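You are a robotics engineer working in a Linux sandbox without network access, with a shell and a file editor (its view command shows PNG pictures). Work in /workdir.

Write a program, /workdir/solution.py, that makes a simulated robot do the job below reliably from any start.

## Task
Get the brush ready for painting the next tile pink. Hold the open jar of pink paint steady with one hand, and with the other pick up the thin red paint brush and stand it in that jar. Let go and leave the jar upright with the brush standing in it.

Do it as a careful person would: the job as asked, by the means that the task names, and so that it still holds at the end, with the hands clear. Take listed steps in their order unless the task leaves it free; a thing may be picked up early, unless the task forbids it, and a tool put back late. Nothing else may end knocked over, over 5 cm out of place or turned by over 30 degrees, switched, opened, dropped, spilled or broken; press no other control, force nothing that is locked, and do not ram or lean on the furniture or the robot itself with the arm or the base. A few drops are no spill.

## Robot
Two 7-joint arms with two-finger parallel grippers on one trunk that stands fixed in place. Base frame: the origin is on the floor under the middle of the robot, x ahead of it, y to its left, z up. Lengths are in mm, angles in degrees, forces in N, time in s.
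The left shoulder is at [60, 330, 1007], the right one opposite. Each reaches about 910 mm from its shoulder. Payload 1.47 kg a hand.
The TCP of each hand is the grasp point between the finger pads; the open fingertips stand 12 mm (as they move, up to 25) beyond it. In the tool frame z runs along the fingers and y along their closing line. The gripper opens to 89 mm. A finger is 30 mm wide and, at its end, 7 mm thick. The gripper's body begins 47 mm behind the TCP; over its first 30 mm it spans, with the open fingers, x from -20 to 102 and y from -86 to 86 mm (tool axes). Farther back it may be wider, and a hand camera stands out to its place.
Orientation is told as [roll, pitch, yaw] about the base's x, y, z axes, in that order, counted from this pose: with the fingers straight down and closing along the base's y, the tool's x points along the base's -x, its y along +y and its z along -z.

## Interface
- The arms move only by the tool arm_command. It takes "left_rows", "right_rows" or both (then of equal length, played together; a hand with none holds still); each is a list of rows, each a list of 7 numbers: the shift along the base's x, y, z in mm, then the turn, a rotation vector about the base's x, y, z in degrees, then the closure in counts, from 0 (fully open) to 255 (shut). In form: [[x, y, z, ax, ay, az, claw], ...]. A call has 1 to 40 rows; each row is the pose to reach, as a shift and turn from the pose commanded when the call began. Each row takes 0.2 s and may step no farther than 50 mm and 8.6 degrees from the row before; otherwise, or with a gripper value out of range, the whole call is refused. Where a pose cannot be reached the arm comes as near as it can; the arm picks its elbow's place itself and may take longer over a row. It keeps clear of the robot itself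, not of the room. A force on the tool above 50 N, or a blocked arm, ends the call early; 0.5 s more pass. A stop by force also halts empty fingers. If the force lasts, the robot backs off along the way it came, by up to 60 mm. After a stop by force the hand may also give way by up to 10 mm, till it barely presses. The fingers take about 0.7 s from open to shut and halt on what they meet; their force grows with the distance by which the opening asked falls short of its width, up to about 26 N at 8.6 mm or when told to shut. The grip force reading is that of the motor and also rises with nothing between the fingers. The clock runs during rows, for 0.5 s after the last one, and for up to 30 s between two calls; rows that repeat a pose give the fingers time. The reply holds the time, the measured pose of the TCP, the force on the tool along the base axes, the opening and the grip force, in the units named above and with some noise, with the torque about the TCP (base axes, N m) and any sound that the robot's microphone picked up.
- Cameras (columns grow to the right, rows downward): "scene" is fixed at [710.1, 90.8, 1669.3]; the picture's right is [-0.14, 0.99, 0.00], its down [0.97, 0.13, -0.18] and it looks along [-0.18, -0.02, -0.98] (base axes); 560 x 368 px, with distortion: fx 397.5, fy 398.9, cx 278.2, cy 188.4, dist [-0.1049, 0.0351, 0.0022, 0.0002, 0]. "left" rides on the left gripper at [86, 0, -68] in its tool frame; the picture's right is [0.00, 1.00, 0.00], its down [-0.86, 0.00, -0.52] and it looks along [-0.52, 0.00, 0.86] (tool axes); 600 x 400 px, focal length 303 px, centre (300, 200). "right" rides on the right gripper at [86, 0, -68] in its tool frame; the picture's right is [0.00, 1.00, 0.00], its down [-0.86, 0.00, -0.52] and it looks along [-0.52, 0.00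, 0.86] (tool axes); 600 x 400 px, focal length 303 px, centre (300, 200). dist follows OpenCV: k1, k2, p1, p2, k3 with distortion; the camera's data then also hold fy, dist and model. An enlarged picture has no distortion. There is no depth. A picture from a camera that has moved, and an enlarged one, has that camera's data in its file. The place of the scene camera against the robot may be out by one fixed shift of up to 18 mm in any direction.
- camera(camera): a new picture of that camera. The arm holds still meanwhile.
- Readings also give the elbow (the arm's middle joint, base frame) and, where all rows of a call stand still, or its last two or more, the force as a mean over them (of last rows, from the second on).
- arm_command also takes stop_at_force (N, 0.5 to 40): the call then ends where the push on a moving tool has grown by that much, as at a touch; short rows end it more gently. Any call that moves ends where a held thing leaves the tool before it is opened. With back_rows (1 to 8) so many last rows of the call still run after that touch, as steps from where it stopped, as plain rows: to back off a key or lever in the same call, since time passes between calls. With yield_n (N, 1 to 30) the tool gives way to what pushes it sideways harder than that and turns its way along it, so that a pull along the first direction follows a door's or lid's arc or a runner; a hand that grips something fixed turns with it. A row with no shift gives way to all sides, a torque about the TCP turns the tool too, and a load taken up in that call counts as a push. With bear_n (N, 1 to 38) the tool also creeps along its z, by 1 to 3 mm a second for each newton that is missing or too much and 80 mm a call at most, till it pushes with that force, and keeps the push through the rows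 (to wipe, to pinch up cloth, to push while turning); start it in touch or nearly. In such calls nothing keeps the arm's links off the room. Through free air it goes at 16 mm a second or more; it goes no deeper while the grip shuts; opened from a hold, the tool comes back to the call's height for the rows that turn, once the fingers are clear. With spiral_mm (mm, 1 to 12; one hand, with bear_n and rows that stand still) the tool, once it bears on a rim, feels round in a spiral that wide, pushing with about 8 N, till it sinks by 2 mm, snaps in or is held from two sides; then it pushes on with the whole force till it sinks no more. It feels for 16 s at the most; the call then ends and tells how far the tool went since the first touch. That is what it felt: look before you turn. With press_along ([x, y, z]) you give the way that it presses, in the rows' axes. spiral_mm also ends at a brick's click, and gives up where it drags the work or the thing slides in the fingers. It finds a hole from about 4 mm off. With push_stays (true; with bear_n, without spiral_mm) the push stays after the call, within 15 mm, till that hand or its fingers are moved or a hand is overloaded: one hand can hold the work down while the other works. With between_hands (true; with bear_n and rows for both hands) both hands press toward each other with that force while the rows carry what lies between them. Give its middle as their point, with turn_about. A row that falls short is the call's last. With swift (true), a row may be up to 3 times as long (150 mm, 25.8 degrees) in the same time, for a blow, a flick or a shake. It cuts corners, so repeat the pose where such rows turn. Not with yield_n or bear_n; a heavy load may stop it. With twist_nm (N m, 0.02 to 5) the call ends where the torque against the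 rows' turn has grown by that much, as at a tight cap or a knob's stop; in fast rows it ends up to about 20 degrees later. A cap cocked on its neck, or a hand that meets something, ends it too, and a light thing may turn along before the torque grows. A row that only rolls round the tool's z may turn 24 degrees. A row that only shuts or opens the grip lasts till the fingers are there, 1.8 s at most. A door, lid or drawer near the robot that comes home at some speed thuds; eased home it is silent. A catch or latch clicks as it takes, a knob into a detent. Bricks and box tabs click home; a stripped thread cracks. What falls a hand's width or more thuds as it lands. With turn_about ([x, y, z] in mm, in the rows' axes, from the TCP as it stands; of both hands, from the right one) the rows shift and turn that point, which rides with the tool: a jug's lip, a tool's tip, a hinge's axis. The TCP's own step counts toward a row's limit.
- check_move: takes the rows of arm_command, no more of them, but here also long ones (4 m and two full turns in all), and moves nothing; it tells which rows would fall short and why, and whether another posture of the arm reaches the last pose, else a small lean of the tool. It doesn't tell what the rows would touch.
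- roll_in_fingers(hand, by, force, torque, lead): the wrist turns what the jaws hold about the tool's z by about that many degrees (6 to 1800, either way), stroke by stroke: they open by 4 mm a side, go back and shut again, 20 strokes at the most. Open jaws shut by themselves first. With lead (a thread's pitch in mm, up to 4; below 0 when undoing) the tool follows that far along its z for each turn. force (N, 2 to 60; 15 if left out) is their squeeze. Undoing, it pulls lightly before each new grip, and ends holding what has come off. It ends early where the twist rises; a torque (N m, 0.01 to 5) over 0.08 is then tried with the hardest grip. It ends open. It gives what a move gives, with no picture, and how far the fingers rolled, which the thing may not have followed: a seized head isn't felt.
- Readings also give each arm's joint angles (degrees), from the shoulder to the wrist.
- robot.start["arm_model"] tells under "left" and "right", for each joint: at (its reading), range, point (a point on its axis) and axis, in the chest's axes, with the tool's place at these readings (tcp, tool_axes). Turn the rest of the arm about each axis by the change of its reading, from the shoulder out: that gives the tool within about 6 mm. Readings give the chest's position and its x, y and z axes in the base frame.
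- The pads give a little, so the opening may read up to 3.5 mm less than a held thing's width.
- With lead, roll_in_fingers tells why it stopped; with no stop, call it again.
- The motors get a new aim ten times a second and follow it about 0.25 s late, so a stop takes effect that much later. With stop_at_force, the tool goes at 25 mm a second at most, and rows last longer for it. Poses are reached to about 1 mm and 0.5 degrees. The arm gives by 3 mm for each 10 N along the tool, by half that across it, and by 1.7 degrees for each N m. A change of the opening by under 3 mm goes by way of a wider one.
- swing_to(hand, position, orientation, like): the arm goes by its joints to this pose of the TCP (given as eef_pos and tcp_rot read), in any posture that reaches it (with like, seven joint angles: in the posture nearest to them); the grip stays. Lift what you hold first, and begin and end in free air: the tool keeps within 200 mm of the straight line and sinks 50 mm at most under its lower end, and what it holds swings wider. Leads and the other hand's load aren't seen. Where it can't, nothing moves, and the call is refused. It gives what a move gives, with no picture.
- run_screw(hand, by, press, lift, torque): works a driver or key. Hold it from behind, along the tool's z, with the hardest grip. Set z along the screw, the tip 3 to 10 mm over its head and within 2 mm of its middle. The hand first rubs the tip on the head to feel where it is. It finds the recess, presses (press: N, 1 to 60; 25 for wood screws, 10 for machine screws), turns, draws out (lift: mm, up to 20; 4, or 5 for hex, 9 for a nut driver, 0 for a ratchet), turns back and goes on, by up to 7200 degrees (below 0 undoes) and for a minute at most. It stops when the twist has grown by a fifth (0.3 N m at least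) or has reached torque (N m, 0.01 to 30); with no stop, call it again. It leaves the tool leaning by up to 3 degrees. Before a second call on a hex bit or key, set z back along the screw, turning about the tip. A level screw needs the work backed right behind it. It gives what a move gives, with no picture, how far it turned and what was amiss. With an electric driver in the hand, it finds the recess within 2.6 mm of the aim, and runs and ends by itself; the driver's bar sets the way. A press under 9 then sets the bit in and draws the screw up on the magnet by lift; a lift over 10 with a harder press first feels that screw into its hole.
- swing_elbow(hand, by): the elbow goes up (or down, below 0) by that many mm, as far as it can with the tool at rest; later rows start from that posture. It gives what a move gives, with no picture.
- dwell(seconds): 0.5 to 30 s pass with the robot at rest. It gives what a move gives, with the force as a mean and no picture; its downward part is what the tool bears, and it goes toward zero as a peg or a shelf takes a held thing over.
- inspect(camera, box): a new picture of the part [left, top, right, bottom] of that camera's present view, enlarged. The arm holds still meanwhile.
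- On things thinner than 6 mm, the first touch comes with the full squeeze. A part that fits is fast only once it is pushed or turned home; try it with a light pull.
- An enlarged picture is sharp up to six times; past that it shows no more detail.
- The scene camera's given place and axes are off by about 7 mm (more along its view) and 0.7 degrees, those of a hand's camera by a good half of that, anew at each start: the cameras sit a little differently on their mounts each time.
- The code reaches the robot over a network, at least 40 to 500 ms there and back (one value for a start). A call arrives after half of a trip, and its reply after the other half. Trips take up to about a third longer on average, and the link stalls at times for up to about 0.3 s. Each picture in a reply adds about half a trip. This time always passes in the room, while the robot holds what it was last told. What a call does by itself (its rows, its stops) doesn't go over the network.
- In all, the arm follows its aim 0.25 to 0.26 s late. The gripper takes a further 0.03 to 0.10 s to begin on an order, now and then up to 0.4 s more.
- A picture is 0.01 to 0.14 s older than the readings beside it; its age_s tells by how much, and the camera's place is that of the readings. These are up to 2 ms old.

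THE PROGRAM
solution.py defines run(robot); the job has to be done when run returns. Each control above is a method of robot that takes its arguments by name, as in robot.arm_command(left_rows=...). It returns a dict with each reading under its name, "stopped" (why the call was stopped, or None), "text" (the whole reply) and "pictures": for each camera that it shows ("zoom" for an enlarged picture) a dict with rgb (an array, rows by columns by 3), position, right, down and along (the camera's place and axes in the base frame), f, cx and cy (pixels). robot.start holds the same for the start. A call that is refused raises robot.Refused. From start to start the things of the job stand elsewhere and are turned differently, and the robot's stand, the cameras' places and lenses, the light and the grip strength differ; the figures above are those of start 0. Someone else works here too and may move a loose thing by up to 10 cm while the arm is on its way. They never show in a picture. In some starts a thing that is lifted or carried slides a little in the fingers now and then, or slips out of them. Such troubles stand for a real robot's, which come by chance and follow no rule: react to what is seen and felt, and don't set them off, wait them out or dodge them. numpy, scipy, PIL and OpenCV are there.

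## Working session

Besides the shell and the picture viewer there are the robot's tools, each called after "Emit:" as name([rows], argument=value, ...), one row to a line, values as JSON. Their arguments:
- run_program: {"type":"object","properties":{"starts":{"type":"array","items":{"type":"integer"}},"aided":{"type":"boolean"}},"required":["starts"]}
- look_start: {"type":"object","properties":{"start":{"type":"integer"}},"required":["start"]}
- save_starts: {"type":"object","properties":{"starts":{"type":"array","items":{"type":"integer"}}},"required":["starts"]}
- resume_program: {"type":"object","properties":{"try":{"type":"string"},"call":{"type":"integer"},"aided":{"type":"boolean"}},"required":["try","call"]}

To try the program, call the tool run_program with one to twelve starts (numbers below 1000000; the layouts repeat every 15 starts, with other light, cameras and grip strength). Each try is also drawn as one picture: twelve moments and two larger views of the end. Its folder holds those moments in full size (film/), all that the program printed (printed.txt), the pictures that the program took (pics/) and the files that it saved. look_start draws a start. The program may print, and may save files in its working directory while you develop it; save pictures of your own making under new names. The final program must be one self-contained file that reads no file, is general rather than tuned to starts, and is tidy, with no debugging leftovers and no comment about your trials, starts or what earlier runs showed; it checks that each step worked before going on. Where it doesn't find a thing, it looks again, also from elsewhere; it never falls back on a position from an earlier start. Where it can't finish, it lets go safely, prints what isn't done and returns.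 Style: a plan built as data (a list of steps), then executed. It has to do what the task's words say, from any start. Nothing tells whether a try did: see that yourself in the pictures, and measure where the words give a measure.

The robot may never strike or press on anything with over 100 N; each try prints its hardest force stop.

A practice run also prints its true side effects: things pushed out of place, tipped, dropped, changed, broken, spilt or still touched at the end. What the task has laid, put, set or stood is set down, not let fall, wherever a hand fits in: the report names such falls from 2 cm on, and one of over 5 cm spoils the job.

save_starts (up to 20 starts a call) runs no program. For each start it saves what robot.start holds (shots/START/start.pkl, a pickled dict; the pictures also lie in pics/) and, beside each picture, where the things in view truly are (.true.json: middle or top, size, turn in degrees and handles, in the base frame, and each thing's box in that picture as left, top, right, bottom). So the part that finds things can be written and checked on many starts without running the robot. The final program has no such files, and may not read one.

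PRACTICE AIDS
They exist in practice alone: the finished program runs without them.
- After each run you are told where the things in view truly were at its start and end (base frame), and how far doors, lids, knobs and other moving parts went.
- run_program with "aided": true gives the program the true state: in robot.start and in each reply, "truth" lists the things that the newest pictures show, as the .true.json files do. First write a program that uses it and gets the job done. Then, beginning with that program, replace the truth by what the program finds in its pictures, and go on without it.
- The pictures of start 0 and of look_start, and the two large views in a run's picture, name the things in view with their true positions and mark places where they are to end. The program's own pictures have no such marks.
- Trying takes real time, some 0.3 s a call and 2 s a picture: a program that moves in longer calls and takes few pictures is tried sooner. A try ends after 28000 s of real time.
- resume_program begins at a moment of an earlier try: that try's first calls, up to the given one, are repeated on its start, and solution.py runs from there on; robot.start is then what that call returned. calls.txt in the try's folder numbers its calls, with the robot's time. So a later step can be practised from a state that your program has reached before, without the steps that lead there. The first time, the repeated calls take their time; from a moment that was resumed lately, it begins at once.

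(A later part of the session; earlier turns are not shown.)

Emit:
run_program(starts=[150000,271216,390002,412338,523459,634565,745671,856777,967883,10509,2425,731])

```text
start 150000: the program ran to its end; ended at 129 s after 71 calls; force stops 0; side effects: none; picture: runs/018_start150000/film.png
truly, at the start (base frame, mm): paint jar middle [783.0, 194.0, 754.0], turned 128.0 degrees; fine paint brush middle [545.0, -55.0, 723.0], turned -43.0 degrees; sanding disc middle [540.0, -165.0, 720.0], turned -135.0 degrees; spray bottle button middle [629.0, -329.0, 861.0], slid to -0.0 (shut 0.0, open 4.0); folding palette middle [592.0, -102.0, 728.0], turned -135.0 degrees; flat paint brush middle [610.0, -202.0, 737.0], turned -70.0 degrees; spray head middle [629.0, -329.0, 788.0], turned -115.0 degrees; spray bottle middle [629.0, -329.0, 780.0], turned -115.0 degrees; palette lid middle [665.0, -175.0, 725.0], turned to 180.0 degrees (shut 0.0, open 180.0); marker middle [652.0, -273.0, 729.0], turned -48.0 degrees; round paint brush middle [717.0, -153.0, 736.0], turned 97.0 degrees; marker cap middle [706.0, -225.0, 730.0], turned -48.0 degrees; paint tube middle [690.0, -292.0, 729.0], turned -98.0 degrees; small tube cap middle [637.0, -358.0, 728.0], turned 117.0 degrees; cutting mat middle [746.0, -88.0, 721.0], turned -135.0 degrees; piglet tile middle [759.0, -63.0, 730.0], turned -143.0 degrees
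truly, at the end (base frame, mm): paint jar middle [784.0, 195.0, 754.0], turned 128.0 degrees; fine paint brush middle [767.0, 170.0, 813.0], turned 136.0 degrees; bear dish middle [724.0, 43.0, 736.0], turned -139.0 degrees; paint pot cap middle [803.0, 89.0, 763.0], turned 19.0 degrees; paint pot cap middle [826.0, 115.0, 763.0], turned 10.0 degrees; paint pot middle [803.0, 89.0, 746.0], turned 19.0 degrees; paint pot middle [826.0, 115.0, 746.0], turned 10.0 degrees; panda tile middle [804.0, 33.0, 730.0], turned -137.0 degrees; paint pot cap middle [851.0, 93.0, 763.0], turned 1.0 degrees; piglet tile middle [759.0, -63.0, 730.0], turned -143.0 degrees; bubble wrap middle [897.0, 250.0, 724.0], its own corners [[921.0, 300.0, 739.0], [857.0, 224.0, 735.0], [876.0, 201.0, 738.0], [939.0, 277.0, 735.0]], 90% lying open; folding palette middle [592.0, -101.0, 728.0], turned -135.0 degrees; cutting mat middle [746.0, -88.0, 721.0], turned -135.0 degrees; paint pot cap middle [876.0, 71.0, 763.0], turned -8.0 degrees; paint pot middle [876.0, 71.0, 746.0], turned -8.0 degrees; cow tile middle [854.0, -8.0, 730.0], turned -147.0 degrees
truly, parts that move: spray bottle button slides from 0 (shut) to 4 (open) mm: -0 at the start, -0 to -0 on the way, -0 at the end; palette lid turns from 0 (shut) to 180 (open) degrees: 180 at the start, 180 to 180 on the way, 180 at the end
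Done: the brush stands in the upright jar and both hands are clear.

start 271216: the program ran to its end; ended at 121 s after 71 calls; force stops 0; side effects: none; picture: runs/018_start271216/film.png
truly, at the start (base frame, mm): paint jar middle [779.0, 120.0, 754.0], turned -119.0 degrees; fine paint brush middle [545.0, -126.0, 723.0], turned -43.0 degrees; sanding disc middle [540.0, -235.0, 720.0], turned -135.0 degrees; spray bottle button middle [629.0, -399.0, 861.0], slid to -0.0 (shut 0.0, open 4.0); folding palette middle [592.0, -172.0, 728.0], turned -135.0 degrees; spray head middle [629.0, -399.0, 788.0], turned -115.0 degrees; flat paint brush middle [610.0, -273.0, 737.0], turned -70.0 degrees; spray bottle middle [629.0, -399.0, 780.0], turned -115.0 degrees; palette lid middle [665.0, -246.0, 725.0], turned to 180.0 degrees (shut 0.0, open 180.0); marker middle [652.0, -344.0, 729.0], turned -48.0 degrees; round paint brush middle [717.0, -223.0, 736.0], turned 97.0 degrees; marker cap middle [706.0, -296.0, 730.0], turned -48.0 degrees; paint tube middle [690.0, -362.0, 729.0], turned -98.0 degrees
truly, at the end (base frame, mm): paint jar middle [779.0, 120.0, 754.0], turned -119.0 degrees; fine paint brush middle [763.0, 96.0, 813.0], turned 128.0 degrees; bear dish middle [724.0, -27.0, 736.0], turned -139.0 degrees; paint pot cap middle [803.0, 18.0, 763.0], turned 19.0 degrees; paint pot cap middle [826.0, 44.0, 763.0], turned 10.0 degrees; paint pot middle [803.0, 18.0, 746.0], turned 19.0 degrees; paint pot middle [826.0, 44.0, 746.0], turned 10.0 degrees; panda tile middle [804.0, -38.0, 730.0], turned -137.0 degrees; bubble wrap middle [897.0, 180.0, 724.0], its own corners [[921.0, 230.0, 739.0], [857.0, 154.0, 735.0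], [876.0, 131.0, 738.0], [939.0, 206.0, 735.0]], 90% lying open; paint pot cap middle [851.0, 23.0, 763.0], turned 1.0 degrees; piglet tile middle [759.0, -133.0, 730.0], turned -143.0 degrees; folding palette middle [592.0, -172.0, 728.0], turned -135.0 degrees; cutting mat middle [746.0, -159.0, 721.0], turned -135.0 degrees; paint pot cap middle [876.0, 1.0, 763.0], turned -8.0 degrees; paint pot middle [876.0, 1.0, 746.0], turned -8.0 degrees; cow tile middle [854.0, -79.0, 730.0], turned -147.0 degrees
truly, parts that move: spray bottle button slides from 0 (shut) to 4 (open) mm: -0 at the start, -0 to -0 on the way, -0 at the end; palette lid turns from 0 (shut) to 180 (open) degrees: 180 at the start, 180 to 180 on the way, 180 at the end
Done: the brush stands in the upright jar and both hands are clear.

start 390002: the program ran to its end; ended at 123 s after 71 calls; force stops 0; side effects: none; picture: runs/018_start390002/film.png
truly, at the start (base frame, mm): paint jar middle [805.0, 128.0, 756.0], turned -84.0 degrees; fine paint brush middle [545.0, -126.0, 723.0], turned -43.0 degrees; spray bottle button middle [629.0, -399.0, 861.0], slid to -0.0 (shut 0.0, open 4.0); sanding disc middle [540.0, -235.0, 720.0], turned -135.0 degrees; folding palette middle [592.0, -172.0, 728.0], turned -135.0 degrees; spray head middle [629.0, -399.0, 788.0], turned -115.0 degrees; flat paint brush middle [610.0, -273.0, 737.0], turned -70.0 degrees; spray bottle middle [629.0, -399.0, 780.0], turned -115.0 degrees; palette lid middle [665.0, -246.0, 725.0], turned to 180.0 degrees (shut 0.0, open 180.0); marker middle [652.0, -344.0, 729.0], turned -48.0 degrees; round paint brush middle [717.0, -223.0, 736.0], turned 97.0 degrees; marker cap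 middle [706.0, -296.0, 730.0], turned -48.0 degrees
truly, at the end (base frame, mm): paint jar middle [806.0, 129.0, 756.0], turned -84.0 degrees; fine paint brush middle [792.0, 106.0, 815.0], turned 132.0 degrees; bear dish middle [724.0, -27.0, 736.0], turned -139.0 degrees; paint pot cap middle [803.0, 18.0, 763.0], turned 19.0 degrees; paint pot cap middle [826.0, 44.0, 763.0], turned 10.0 degrees; paint pot middle [803.0, 18.0, 746.0], turned 19.0 degrees; paint pot middle [826.0, 44.0, 746.0], turned 10.0 degrees; bubble wrap middle [897.0, 180.0, 724.0], its own corners [[921.0, 230.0, 739.0], [857.0, 154.0, 735.0], [876.0, 131.0, 738.0], [939.0, 206.0, 735.0]], 90% lying open; panda tile middle [804.0, -38.0, 730.0], turned -137.0 degrees; paint pot cap middle [851.0, 23.0, 763.0], turned 1.0 degrees; piglet tile middle [759.0, -133.0, 730.0], turned -143.0 degrees; paint pot cap middle [876.0, 1.0, 763.0], turned -8.0 degrees; paint pot middle [876.0, 1.0, 746.0], turned -8.0 degrees; cutting mat middle [746.0, -159.0, 721.0], turned -135.0 degrees; folding palette middle [592.0, -172.0, 728.0], turned -135.0 degrees; paint pot cap middle [900.0, -21.0, 763.0], turned -17.0 degrees
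truly, parts that move: spray bottle button slides from 0 (shut) to 4 (open) mm: -0 at the start, -0 to -0 on the way, -0 at the end; palette lid turns from 0 (shut) to 180 (open) degrees: 180 at the start, 180 to 180 on the way, 180 at the end
Done: the brush stands in the upright jar and both hands are clear.

start 412338: the program ran to its end; ended at 127 s after 71 calls; force stops 0; side effects: none; picture: runs/018_start412338/film.png
truly, at the start (base frame, mm): paint jar middle [809.0, 134.0, 754.0], turned -147.0 degrees; fine paint brush middle [545.0, -126.0, 723.0], turned -43.0 degrees; sanding disc middle [540.0, -235.0, 720.0], turned -135.0 degrees; folding palette middle [592.0, -172.0, 728.0], turned -135.0 degrees; spray bottle button middle [629.0, -400.0, 861.0], slid to -0.0 (shut 0.0, open 4.0); flat paint brush middle [610.0, -273.0, 737.0], turned -70.0 degrees; spray head middle [629.0, -400.0, 788.0], turned -115.0 degrees; palette lid middle [665.0, -246.0, 725.0], turned to 180.0 degrees (shut 0.0, open 180.0); spray bottle middle [629.0, -400.0, 780.0], turned -115.0 degrees; round paint brush middle [717.0, -224.0, 736.0], turned 97.0 degrees; marker middle [652.0, -344.0, 729.0], turned -48.0 degrees; bear dish middle [724.0, -28.0, 736.0], turned -139.0 degrees; marker cap middle [706.0, -296.0, 730.0], turned -48.0 degrees
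truly, at the end (base frame, mm): paint jar middle [810.0, 136.0, 754.0], turned -146.0 degrees; fine paint brush middle [793.0, 112.0, 814.0], turned 136.0 degrees; paint pot cap middle [803.0, 18.0, 763.0], turned 19.0 degrees; bear dish middle [724.0, -28.0, 736.0], turned -139.0 degrees; paint pot cap middle [826.0, 44.0, 763.0], turned 10.0 degrees; paint pot middle [803.0, 18.0, 746.0], turned 19.0 degrees; paint pot middle [826.0, 44.0, 746.0], turned 10.0 degrees; bubble wrap middle [897.0, 180.0, 724.0], its own corners [[921.0, 229.0, 739.0], [857.0, 153.0, 735.0], [876.0, 131.0, 738.0], [939.0, 206.0, 735.0]], 90% lying open; paint pot cap middle [851.0, 22.0, 763.0], turned 1.0 degrees; panda tile middle [804.0, -38.0, 730.0], turned -137.0 degrees; paint pot cap middle [876.0, 1.0, 763.0], turned -8.0 degrees; piglet tile middle [759.0, -134.0, 730.0], turned -143.0 degrees; paint pot middle [876.0, 1.0, 746.0], turned -8.0 degrees; paint pot cap middle [900.0, -21.0, 763.0], turned -17.0 degrees; cutting mat middle [746.0, -159.0, 721.0], turned -135.0 degrees; paint pot rack middle [876.0, -23.0, 733.0], turned -131.0 degrees
truly, parts that move: spray bottle button slides from 0 (shut) to 4 (open) mm: -0 at the start, -0 to -0 on the way, -0 at the end; palette lid turns from 0 (shut) to 180 (open) degrees: 180 at the start, 180 to 180 on the way, 180 at the end
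Done: the brush stands in the upright jar and both hands are clear.

start 523459: the program ran to its end; ended at 107 s after 71 calls; force stops 0; side effects: none; picture: runs/018_start523459/film.png
truly, at the start (base frame, mm): paint jar middle [796.0, 125.0, 756.0], turned -40.0 degrees; fine paint brush middle [545.0, -126.0, 723.0], turned -43.0 degrees; spray bottle button middle [629.0, -399.0, 861.0], slid to -0.0 (shut 0.0, open 4.0); sanding disc middle [540.0, -235.0, 720.0], turned -135.0 degrees; spray head middle [629.0, -399.0, 788.0], turned -115.0 degrees; folding palette middle [592.0, -172.0, 728.0], turned -135.0 degrees; flat paint brush middle [610.0, -273.0, 737.0], turned -70.0 degrees; palette lid middle [665.0, -246.0, 725.0], turned to 180.0 degrees (shut 0.0, open 180.0); spray bottle middle [629.0, -399.0, 780.0], turned -115.0 degrees; marker middle [652.0, -344.0, 729.0], turned -48.0 degrees; round paint brush middle [717.0, -223.0, 736.0], turned 97.0 degrees; marker cap middle [706.0, -296.0, 730.0], turned -48.0 degrees; paint tube middle [690.0, -362.0, 729.0], turned -98.0 degrees; cutting mat middle [746.0, -159.0, 721.0], turned -135.0 degrees; piglet tile middle [759.0, -133.0, 730.0], turned -143.0 degrees; bear dish middle [724.0, -27.0, 736.0], turned -139.0 degrees
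truly, at the end (base frame, mm): paint jar middle [797.0, 127.0, 756.0], turned -39.0 degrees; fine paint brush middle [783.0, 104.0, 815.0], turned 129.0 degrees; bear dish middle [724.0, -27.0, 736.0], turned -139.0 degrees; paint pot cap middle [803.0, 18.0, 763.0], turned 19.0 degrees; paint pot cap middle [826.0, 44.0, 763.0], turned 10.0 degrees; paint pot middle [803.0, 18.0, 746.0], turned 19.0 degrees; paint pot middle [826.0, 44.0, 746.0], turned 10.0 degrees; bubble wrap middle [897.0, 180.0, 724.0], its own corners [[921.0, 230.0, 739.0], [857.0, 154.0, 735.0], [876.0, 131.0, 738.0], [939.0, 206.0, 735.0]], 90% lying open; panda tile middle [804.0, -38.0, 730.0], turned -137.0 degrees; paint pot cap middle [851.0, 23.0, 763.0], turned 1.0 degrees; piglet tile middle [759.0, -133.0, 730.0], turned -143.0 degrees; paint pot cap middle [876.0, 1.0, 763.0], turned -8.0 degrees; folding palette middle [592.0, -172.0, 728.0], turned -135.0 degrees; cutting mat middle [746.0, -159.0, 721.0], turned -135.0 degrees; paint pot middle [876.0, 1.0, 746.0], turned -8.0 degrees; cow tile middle [854.0, -79.0, 730.0], turned -147.0 degrees
truly, parts that move: spray bottle button slides from 0 (shut) to 4 (open) mm: -0 at the start, -0 to -0 on the way, -0 at the end; palette lid turns from 0 (shut) to 180 (open) degrees: 180 at the start, 180 to 180 on the way, 180 at the end
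Done: the brush stands in the upright jar and both hands are clear.

start 634565: the program ran to its end; ended at 122 s after 71 calls; force stops 0; side effects: none; picture: runs/018_start634565/film.png
truly, at the start (base frame, mm): paint jar middle [738.0, 78.0, 754.0], turned 169.0 degrees; fine paint brush middle [510.0, -161.0, 723.0], turned -43.0 degrees; folding palette middle [556.0, -208.0, 728.0], turned -135.0 degrees; sanding disc middle [504.0, -271.0, 720.0], turned -135.0 degrees
truly, at the end (base frame, mm): paint jar middle [738.0, 79.0, 754.0], turned 169.0 degrees; fine paint brush middle [722.0, 54.0, 813.0], turned 130.0 degrees; bear dish middle [688.0, -63.0, 736.0], turned -139.0 degrees; paint pot cap middle [768.0, -17.0, 763.0], turned 19.0 degrees; paint pot cap middle [791.0, 9.0, 763.0], turned 10.0 degrees; paint pot middle [791.0, 9.0, 746.0], turned 10.0 degrees; paint pot middle [768.0, -17.0, 746.0], turned 19.0 degrees; bubble wrap middle [862.0, 145.0, 724.0], its own corners [[885.0, 194.0, 739.0], [822.0, 118.0, 735.0], [840.0, 95.0, 738.0], [903.0, 171.0, 735.0]], 90% lying open; panda tile middle [768.0, -73.0, 730.0], turned -137.0 degrees; paint pot cap middle [816.0, -13.0, 763.0], turned 1.0 degrees; folding palette middle [556.0, -208.0, 728.0], turned -135.0 degrees; piglet tile middle [723.0, -169.0, 730.0], turned -143.0 degrees; cutting mat middle [711.0, -194.0, 721.0], turned -135.0 degrees; paint pot cap middle [840.0, -34.0, 763.0], turned -8.0 degrees; paint pot middle [840.0, -35.0, 746.0], turned -8.0 degrees; cow tile middle [819.0, -114.0, 730.0], turned -147.0 degrees
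truly, parts that move: palette lid turns from 0 (shut) to 180 (open) degrees: 180 at the start, 180 to 180 on the way, 180 at the end
Done: the brush stands in the upright jar and both hands are clear.

start 745671: the program ran to its end; ended at 112 s after 71 calls; force stops 0; side effects: none; picture: runs/018_start745671/film.png
truly, at the start (base frame, mm): paint jar middle [841.0, 157.0, 756.0], turned 127.0 degrees; fine paint brush middle [581.0, -90.0, 723.0], turned -43.0 degrees; sanding disc middle [575.0, -200.0, 720.0], turned -135.0 degrees
truly, at the end (base frame, mm): paint jar middle [842.0, 158.0, 756.0], turned 127.0 degrees; fine paint brush middle [826.0, 138.0, 816.0], turned 124.0 degrees; bear dish middle [759.0, 8.0, 736.0], turned -139.0 degrees; paint pot cap middle [839.0, 53.0, 763.0], turned 19.0 degrees; paint pot cap middle [862.0, 80.0, 763.0], turned 10.0 degrees; paint pot middle [862.0, 80.0, 746.0], turned 10.0 degrees; paint pot middle [838.0, 53.0, 746.0], turned 19.0 degrees; bubble wrap middle [933.0, 215.0, 724.0], its own corners [[956.0, 265.0, 739.0], [893.0, 189.0, 735.0], [911.0, 166.0, 738.0], [974.0, 241.0, 735.0]], 90% lying open; panda tile middle [839.0, -2.0, 730.0], turned -137.0 degrees; paint pot cap middle [886.0, 58.0, 763.0], turned 1.0 degrees; piglet tile middle [794.0, -98.0, 730.0], turned -143.0 degrees; paint pot cap middle [911.0, 36.0, 763.0], turned -8.0 degrees; paint pot middle [911.0, 36.0, 746.0], turned -8.0 degrees; cutting mat middle [782.0, -123.0, 721.0], turned -135.0 degrees; folding palette middle [627.0, -137.0, 728.0], turned -135.0 degrees; paint pot cap middle [936.0, 15.0, 763.0], turned -17.0 degrees
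Done: the brush stands in the upright jar and both hands are clear.

start 856777: the program ran to its end; ended at 112 s after 71 calls; force stops 0; side effects: none; picture: runs/018_start856777/film.png
truly, at the start (base frame, mm): paint jar middle [833.0, 173.0, 754.0], turned 32.0 degrees; fine paint brush middle [581.0, -91.0, 723.0], turned -43.0 degrees; sanding disc middle [575.0, -200.0, 720.0], turned -135.0 degrees; folding palette middle [627.0, -137.0, 728.0], turned -135.0 degrees; spray bottle button middle [665.0, -364.0, 861.0], slid to -0.0 (shut 0.0, open 4.0)
truly, at the end (base frame, mm): paint jar middle [834.0, 174.0, 754.0], turned 33.0 degrees; fine paint brush middle [818.0, 150.0, 813.0], turned 140.0 degrees; bear dish middle [759.0, 8.0, 736.0], turned -139.0 degrees; paint pot cap middle [838.0, 53.0, 763.0], turned 19.0 degrees; paint pot middle [838.0, 53.0, 746.0], turned 19.0 degrees; paint pot cap middle [862.0, 79.0, 763.0], turned 10.0 degrees; paint pot middle [862.0, 79.0, 746.0], turned 10.0 degrees; paint pot cap middle [886.0, 58.0, 763.0], turned 1.0 degrees; panda tile middle [839.0, -2.0, 730.0], turned -137.0 degrees; bubble wrap middle [933.0, 215.0, 724.0], its own corners [[956.0, 265.0, 739.0], [893.0, 189.0, 735.0], [911.0, 166.0, 738.0], [974.0, 241.0, 735.0]], 90% lying open; paint pot cap middle [911.0, 36.0, 763.0], turned -8.0 degrees; piglet tile middle [794.0, -98.0, 730.0], turned -143.0 degrees; paint pot middle [911.0, 36.0, 746.0], turned -8.0 degrees; cutting mat middle [782.0, -123.0, 721.0], turned -135.0 degrees; folding palette middle [627.0, -137.0, 728.0], turned -135.0 degrees; paint pot cap middle [936.0, 14.0, 763.0], turned -17.0 degrees
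truly, parts that move: spray bottle button slides from 0 (shut) to 4 (open) mm: -0 at the start, -0 to -0 on the way, -0 at the end; palette lid turns from 0 (shut) to 180 (open) degrees: 180 at the start, 180 to 180 on the way, 180 at the end
Done: the brush stands in the upright jar and both hands are clear.

start 967883: the program ran to its end; ended at 109 s after 71 calls; force stops 0; side effects: none; picture: runs/018_start967883/film.png
truly, at the start (base frame, mm): paint jar middle [803.0, 121.0, 756.0], turned -19.0 degrees; fine paint brush middle [545.0, -126.0, 723.0], turned -43.0 degrees; spray bottle button middle [629.0, -399.0, 861.0], slid to -0.0 (shut 0.0, open 4.0); sanding disc middle [540.0, -235.0, 720.0], turned -135.0 degrees; spray head middle [629.0, -399.0, 788.0], turned -115.0 degrees; folding palette middle [592.0, -172.0, 728.0], turned -135.0 degrees; flat paint brush middle [610.0, -273.0, 737.0], turned -70.0 degrees; spray bottle middle [629.0, -399.0, 780.0], turned -115.0 degrees; palette lid middle [665.0, -246.0, 725.0], turned to 180.0 degrees (shut 0.0, open 180.0); marker middle [652.0, -344.0, 729.0], turned -48.0 degrees
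truly, at the end (base frame, mm): paint jar middle [805.0, 123.0, 756.0], turned -20.0 degrees; fine paint brush middle [786.0, 104.0, 816.0], turned 132.0 degrees; bear dish middle [724.0, -27.0, 736.0], turned -140.0 degrees; paint pot cap middle [803.0, 18.0, 763.0], turned 19.0 degrees; paint pot cap middle [826.0, 44.0, 763.0], turned 10.0 degrees; paint pot middle [803.0, 18.0, 746.0], turned 19.0 degrees; paint pot middle [826.0, 44.0, 746.0], turned 10.0 degrees; bubble wrap middle [897.0, 180.0, 724.0], its own corners [[921.0, 230.0, 739.0], [857.0, 154.0, 735.0], [876.0, 131.0, 738.0], [939.0, 206.0, 735.0]], 90% lying open; panda tile middle [804.0, -38.0, 730.0], turned -137.0 degrees; paint pot cap middle [851.0, 23.0, 763.0], turned 1.0 degrees; piglet tile middle [759.0, -133.0, 730.0], turned -143.0 degrees; paint pot cap middle [876.0, 1.0, 763.0], turned -8.0 degrees; cutting mat middle [746.0, -159.0, 721.0], turned -135.0 degrees; folding palette middle [592.0, -172.0, 728.0], turned -135.0 degrees; paint pot middle [876.0, 1.0, 746.0], turned -8.0 degrees; cow tile middle [854.0, -79.0, 730.0], turned -147.0 degrees
truly, parts that move: spray bottle button slides from 0 (shut) to 4 (open) mm: -0 at the start, -0 to -0 on the way, -0 at the end; palette lid turns from 0 (shut) to 180 (open) degrees: 180 at the start, 180 to 180 on the way, 180 at the end
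Done: the brush stands in the upright jar and both hands are clear.

start 10509: the program ran to its end; ended at 132 s after 71 calls; force stops 0; side effects: none; picture: runs/018_start10509/film.png
truly, at the start (base frame, mm): paint jar middle [794.0, 130.0, 754.0], turned 11.0 degrees; fine paint brush middle [545.0, -126.0, 723.0], turned -43.0 degrees; sanding disc middle [540.0, -235.0, 720.0], turned -135.0 degrees; folding palette middle [592.0, -172.0, 728.0], turned -135.0 degrees; spray bottle button middle [629.0, -400.0, 861.0], slid to -0.0 (shut 0.0, open 4.0); flat paint brush middle [610.0, -273.0, 737.0], turned -70.0 degrees; spray head middle [629.0, -400.0, 788.0], turned -115.0 degrees; palette lid middle [665.0, -246.0, 725.0], turned to 180.0 degrees (shut 0.0, open 180.0); spray bottle middle [629.0, -400.0, 780.0], turned -115.0 degrees; round paint brush middle [717.0, -224.0, 736.0], turned 97.0 degrees; marker middle [652.0, -344.0, 729.0], turned -48.0 degrees; marker cap middle [706.0, -296.0, 730.0], turned -48.0 degrees; bear dish middle [724.0, -28.0, 736.0], turned -139.0 degrees; cutting mat middle [746.0, -159.0, 721.0], turned -135.0 degrees
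truly, at the end (base frame, mm): paint jar middle [794.0, 130.0, 754.0], turned 10.0 degrees; fine paint brush middle [776.0, 106.0, 813.0], turned 133.0 degrees; bear dish middle [724.0, -28.0, 736.0], turned -140.0 degrees; paint pot cap middle [803.0, 18.0, 763.0], turned 19.0 degrees; paint pot cap middle [826.0, 44.0, 763.0], turned 10.0 degrees; paint pot middle [803.0, 18.0, 746.0], turned 19.0 degrees; paint pot middle [826.0, 44.0, 746.0], turned 10.0 degrees; bubble wrap middle [897.0, 180.0, 724.0], its own corners [[921.0, 229.0, 739.0], [857.0, 153.0, 735.0], [876.0, 131.0, 738.0], [939.0, 206.0, 735.0]], 90% lying open; panda tile middle [804.0, -38.0, 730.0], turned -137.0 degrees; paint pot cap middle [851.0, 22.0, 763.0], turned 1.0 degrees; piglet tile middle [759.0, -134.0, 730.0], turned -143.0 degrees; paint pot cap middle [876.0, 1.0, 763.0], turned -8.0 degrees; folding palette middle [592.0, -172.0, 728.0], turned -135.0 degrees; cutting mat middle [746.0, -159.0, 721.0], turned -135.0 degrees; paint pot middle [876.0, 1.0, 746.0], turned -8.0 degrees; cow tile middle [854.0, -79.0, 730.0], turned -147.0 degrees
truly, parts that move: spray bottle button slides from 0 (shut) to 4 (open) mm: -0 at the start, -0 to -0 on the way, -0 at the end; palette lid turns from 0 (shut) to 180 (open) degrees: 180 at the start, 180 to 180 on the way, 180 at the end
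Done: the brush stands in the upright jar and both hands are clear.

start 2425: the program ran to its end; ended at 106 s after 71 calls; force stops 0; side effects: none; picture: runs/018_start2425/film.png
truly, at the start (base frame, mm): paint jar middle [775.0, 119.0, 754.0], turned -45.0 degrees; fine paint brush middle [581.0, -90.0, 723.0], turned -43.0 degrees; spray bottle button middle [665.0, -364.0, 861.0], slid to -0.0 (shut 0.0, open 4.0); sanding disc middle [575.0, -200.0, 720.0], turned -135.0 degrees; spray head middle [665.0, -364.0, 788.0], turned -115.0 degrees; flat paint brush middle [646.0, -238.0, 737.0], turned -70.0 degrees; folding palette middle [627.0, -137.0, 728.0], turned -135.0 degrees; spray bottle middle [665.0, -364.0, 780.0], turned -115.0 degrees; palette lid middle [700.0, -210.0, 725.0], turned to 180.0 degrees (shut 0.0, open 180.0); marker middle [687.0, -308.0, 729.0], turned -48.0 degrees; small tube cap middle [673.0, -393.0, 728.0], turned 117.0 degrees; marker cap middle [741.0, -260.0, 730.0], turned -48.0 degrees; round paint brush middle [752.0, -188.0, 736.0], turned 97.0 degrees
truly, at the end (base frame, mm): paint jar middle [775.0, 119.0, 754.0], turned -45.0 degrees; fine paint brush middle [759.0, 95.0, 813.0], turned 136.0 degrees; bear dish middle [759.0, 8.0, 736.0], turned -139.0 degrees; paint pot cap middle [838.0, 53.0, 763.0], turned 19.0 degrees; paint pot cap middle [862.0, 80.0, 763.0], turned 10.0 degrees; folding palette middle [627.0, -137.0, 728.0], turned -135.0 degrees; paint pot middle [838.0, 53.0, 746.0], turned 19.0 degrees; paint pot middle [862.0, 80.0, 746.0], turned 10.0 degrees; piglet tile middle [794.0, -98.0, 730.0], turned -143.0 degrees; paint pot cap middle [886.0, 58.0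, 763.0], turned 1.0 degrees; panda tile middle [839.0, -2.0, 730.0], turned -137.0 degrees; cutting mat middle [782.0, -123.0, 721.0], turned -135.0 degrees; bubble wrap middle [933.0, 215.0, 724.0], its own corners [[956.0, 265.0, 739.0], [893.0, 189.0, 735.0], [911.0, 166.0, 738.0], [974.0, 241.0, 735.0]], 90% lying open; sanding disc middle [575.0, -200.0, 720.0], turned -135.0 degrees; round paint brush middle [752.0, -188.0, 736.0], turned 97.0 degrees; palette lid middle [700.0, -210.0, 725.0], turned to 180.0 degrees (shut 0.0, open 180.0)
truly, parts that move: spray bottle button slides from 0 (shut) to 4 (open) mm: -0 at the start, -0 to -0 on the way, -0 at the end; palette lid turns from 0 (shut) to 180 (open) degrees: 180 at the start, 180 to 180 on the way, 180 at the end
Done: the brush stands in the upright jar and both hands are clear.

start 731: the program ran to its end; ended at 117 s after 71 calls; force stops 0; side effects: none; picture: runs/018_start731/film.png
truly, at the start (base frame, mm): paint jar middle [789.0, 50.0, 756.0], turned -85.0 degrees; fine paint brush middle [545.0, -196.0, 723.0], turned -43.0 degrees; sanding disc middle [540.0, -306.0, 720.0], turned -135.0 degrees; folding palette middle [592.0, -243.0, 728.0], turned -135.0 degrees; spray head middle [629.0, -470.0, 788.0], turned -115.0 degrees; flat paint brush middle [610.0, -344.0, 737.0], turned -70.0 degrees; spray bottle middle [629.0, -470.0, 780.0], turned -115.0 degrees; palette lid middle [665.0, -316.0, 725.0], turned to 180.0 degrees (shut 0.0, open 180.0)
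truly, at the end (base frame, mm): paint jar middle [789.0, 50.0, 756.0], turned -85.0 degrees; fine paint brush middle [771.0, 28.0, 814.0], turned 120.0 degrees; bear dish middle [724.0, -98.0, 736.0], turned -139.0 degrees; paint pot cap middle [803.0, -53.0, 763.0], turned 19.0 degrees; paint pot cap middle [826.0, -26.0, 763.0], turned 10.0 degrees; paint pot middle [826.0, -26.0, 746.0], turned 10.0 degrees; paint pot middle [803.0, -53.0, 746.0], turned 19.0 degrees; bubble wrap middle [897.0, 109.0, 724.0], its own corners [[921.0, 159.0, 739.0], [857.0, 83.0, 735.0], [876.0, 60.0, 738.0], [939.0, 135.0, 735.0]], 90% lying open; paint pot cap middle [851.0, -48.0, 763.0], turned 1.0 degrees; panda tile middle [804.0, -108.0, 730.0], turned -137.0 degrees; piglet tile middle [759.0, -204.0, 730.0], turned -143.0 degrees; folding palette middle [592.0, -243.0, 728.0], turned -135.0 degrees; paint pot cap middle [876.0, -70.0, 763.0], turned -8.0 degrees; cutting mat middle [746.0, -229.0, 721.0], turned -135.0 degrees; paint pot middle [876.0, -70.0, 746.0], turned -8.0 degrees; cow tile middle [854.0, -149.0, 730.0], turned -147.0 degrees
truly, parts that move: palette lid turns from 0 (shut) to 180 (open) degrees: 180 at the start, 180 to 180 on the way, 180 at the end
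Done: the brush stands in the upright jar and both hands are clear.
```

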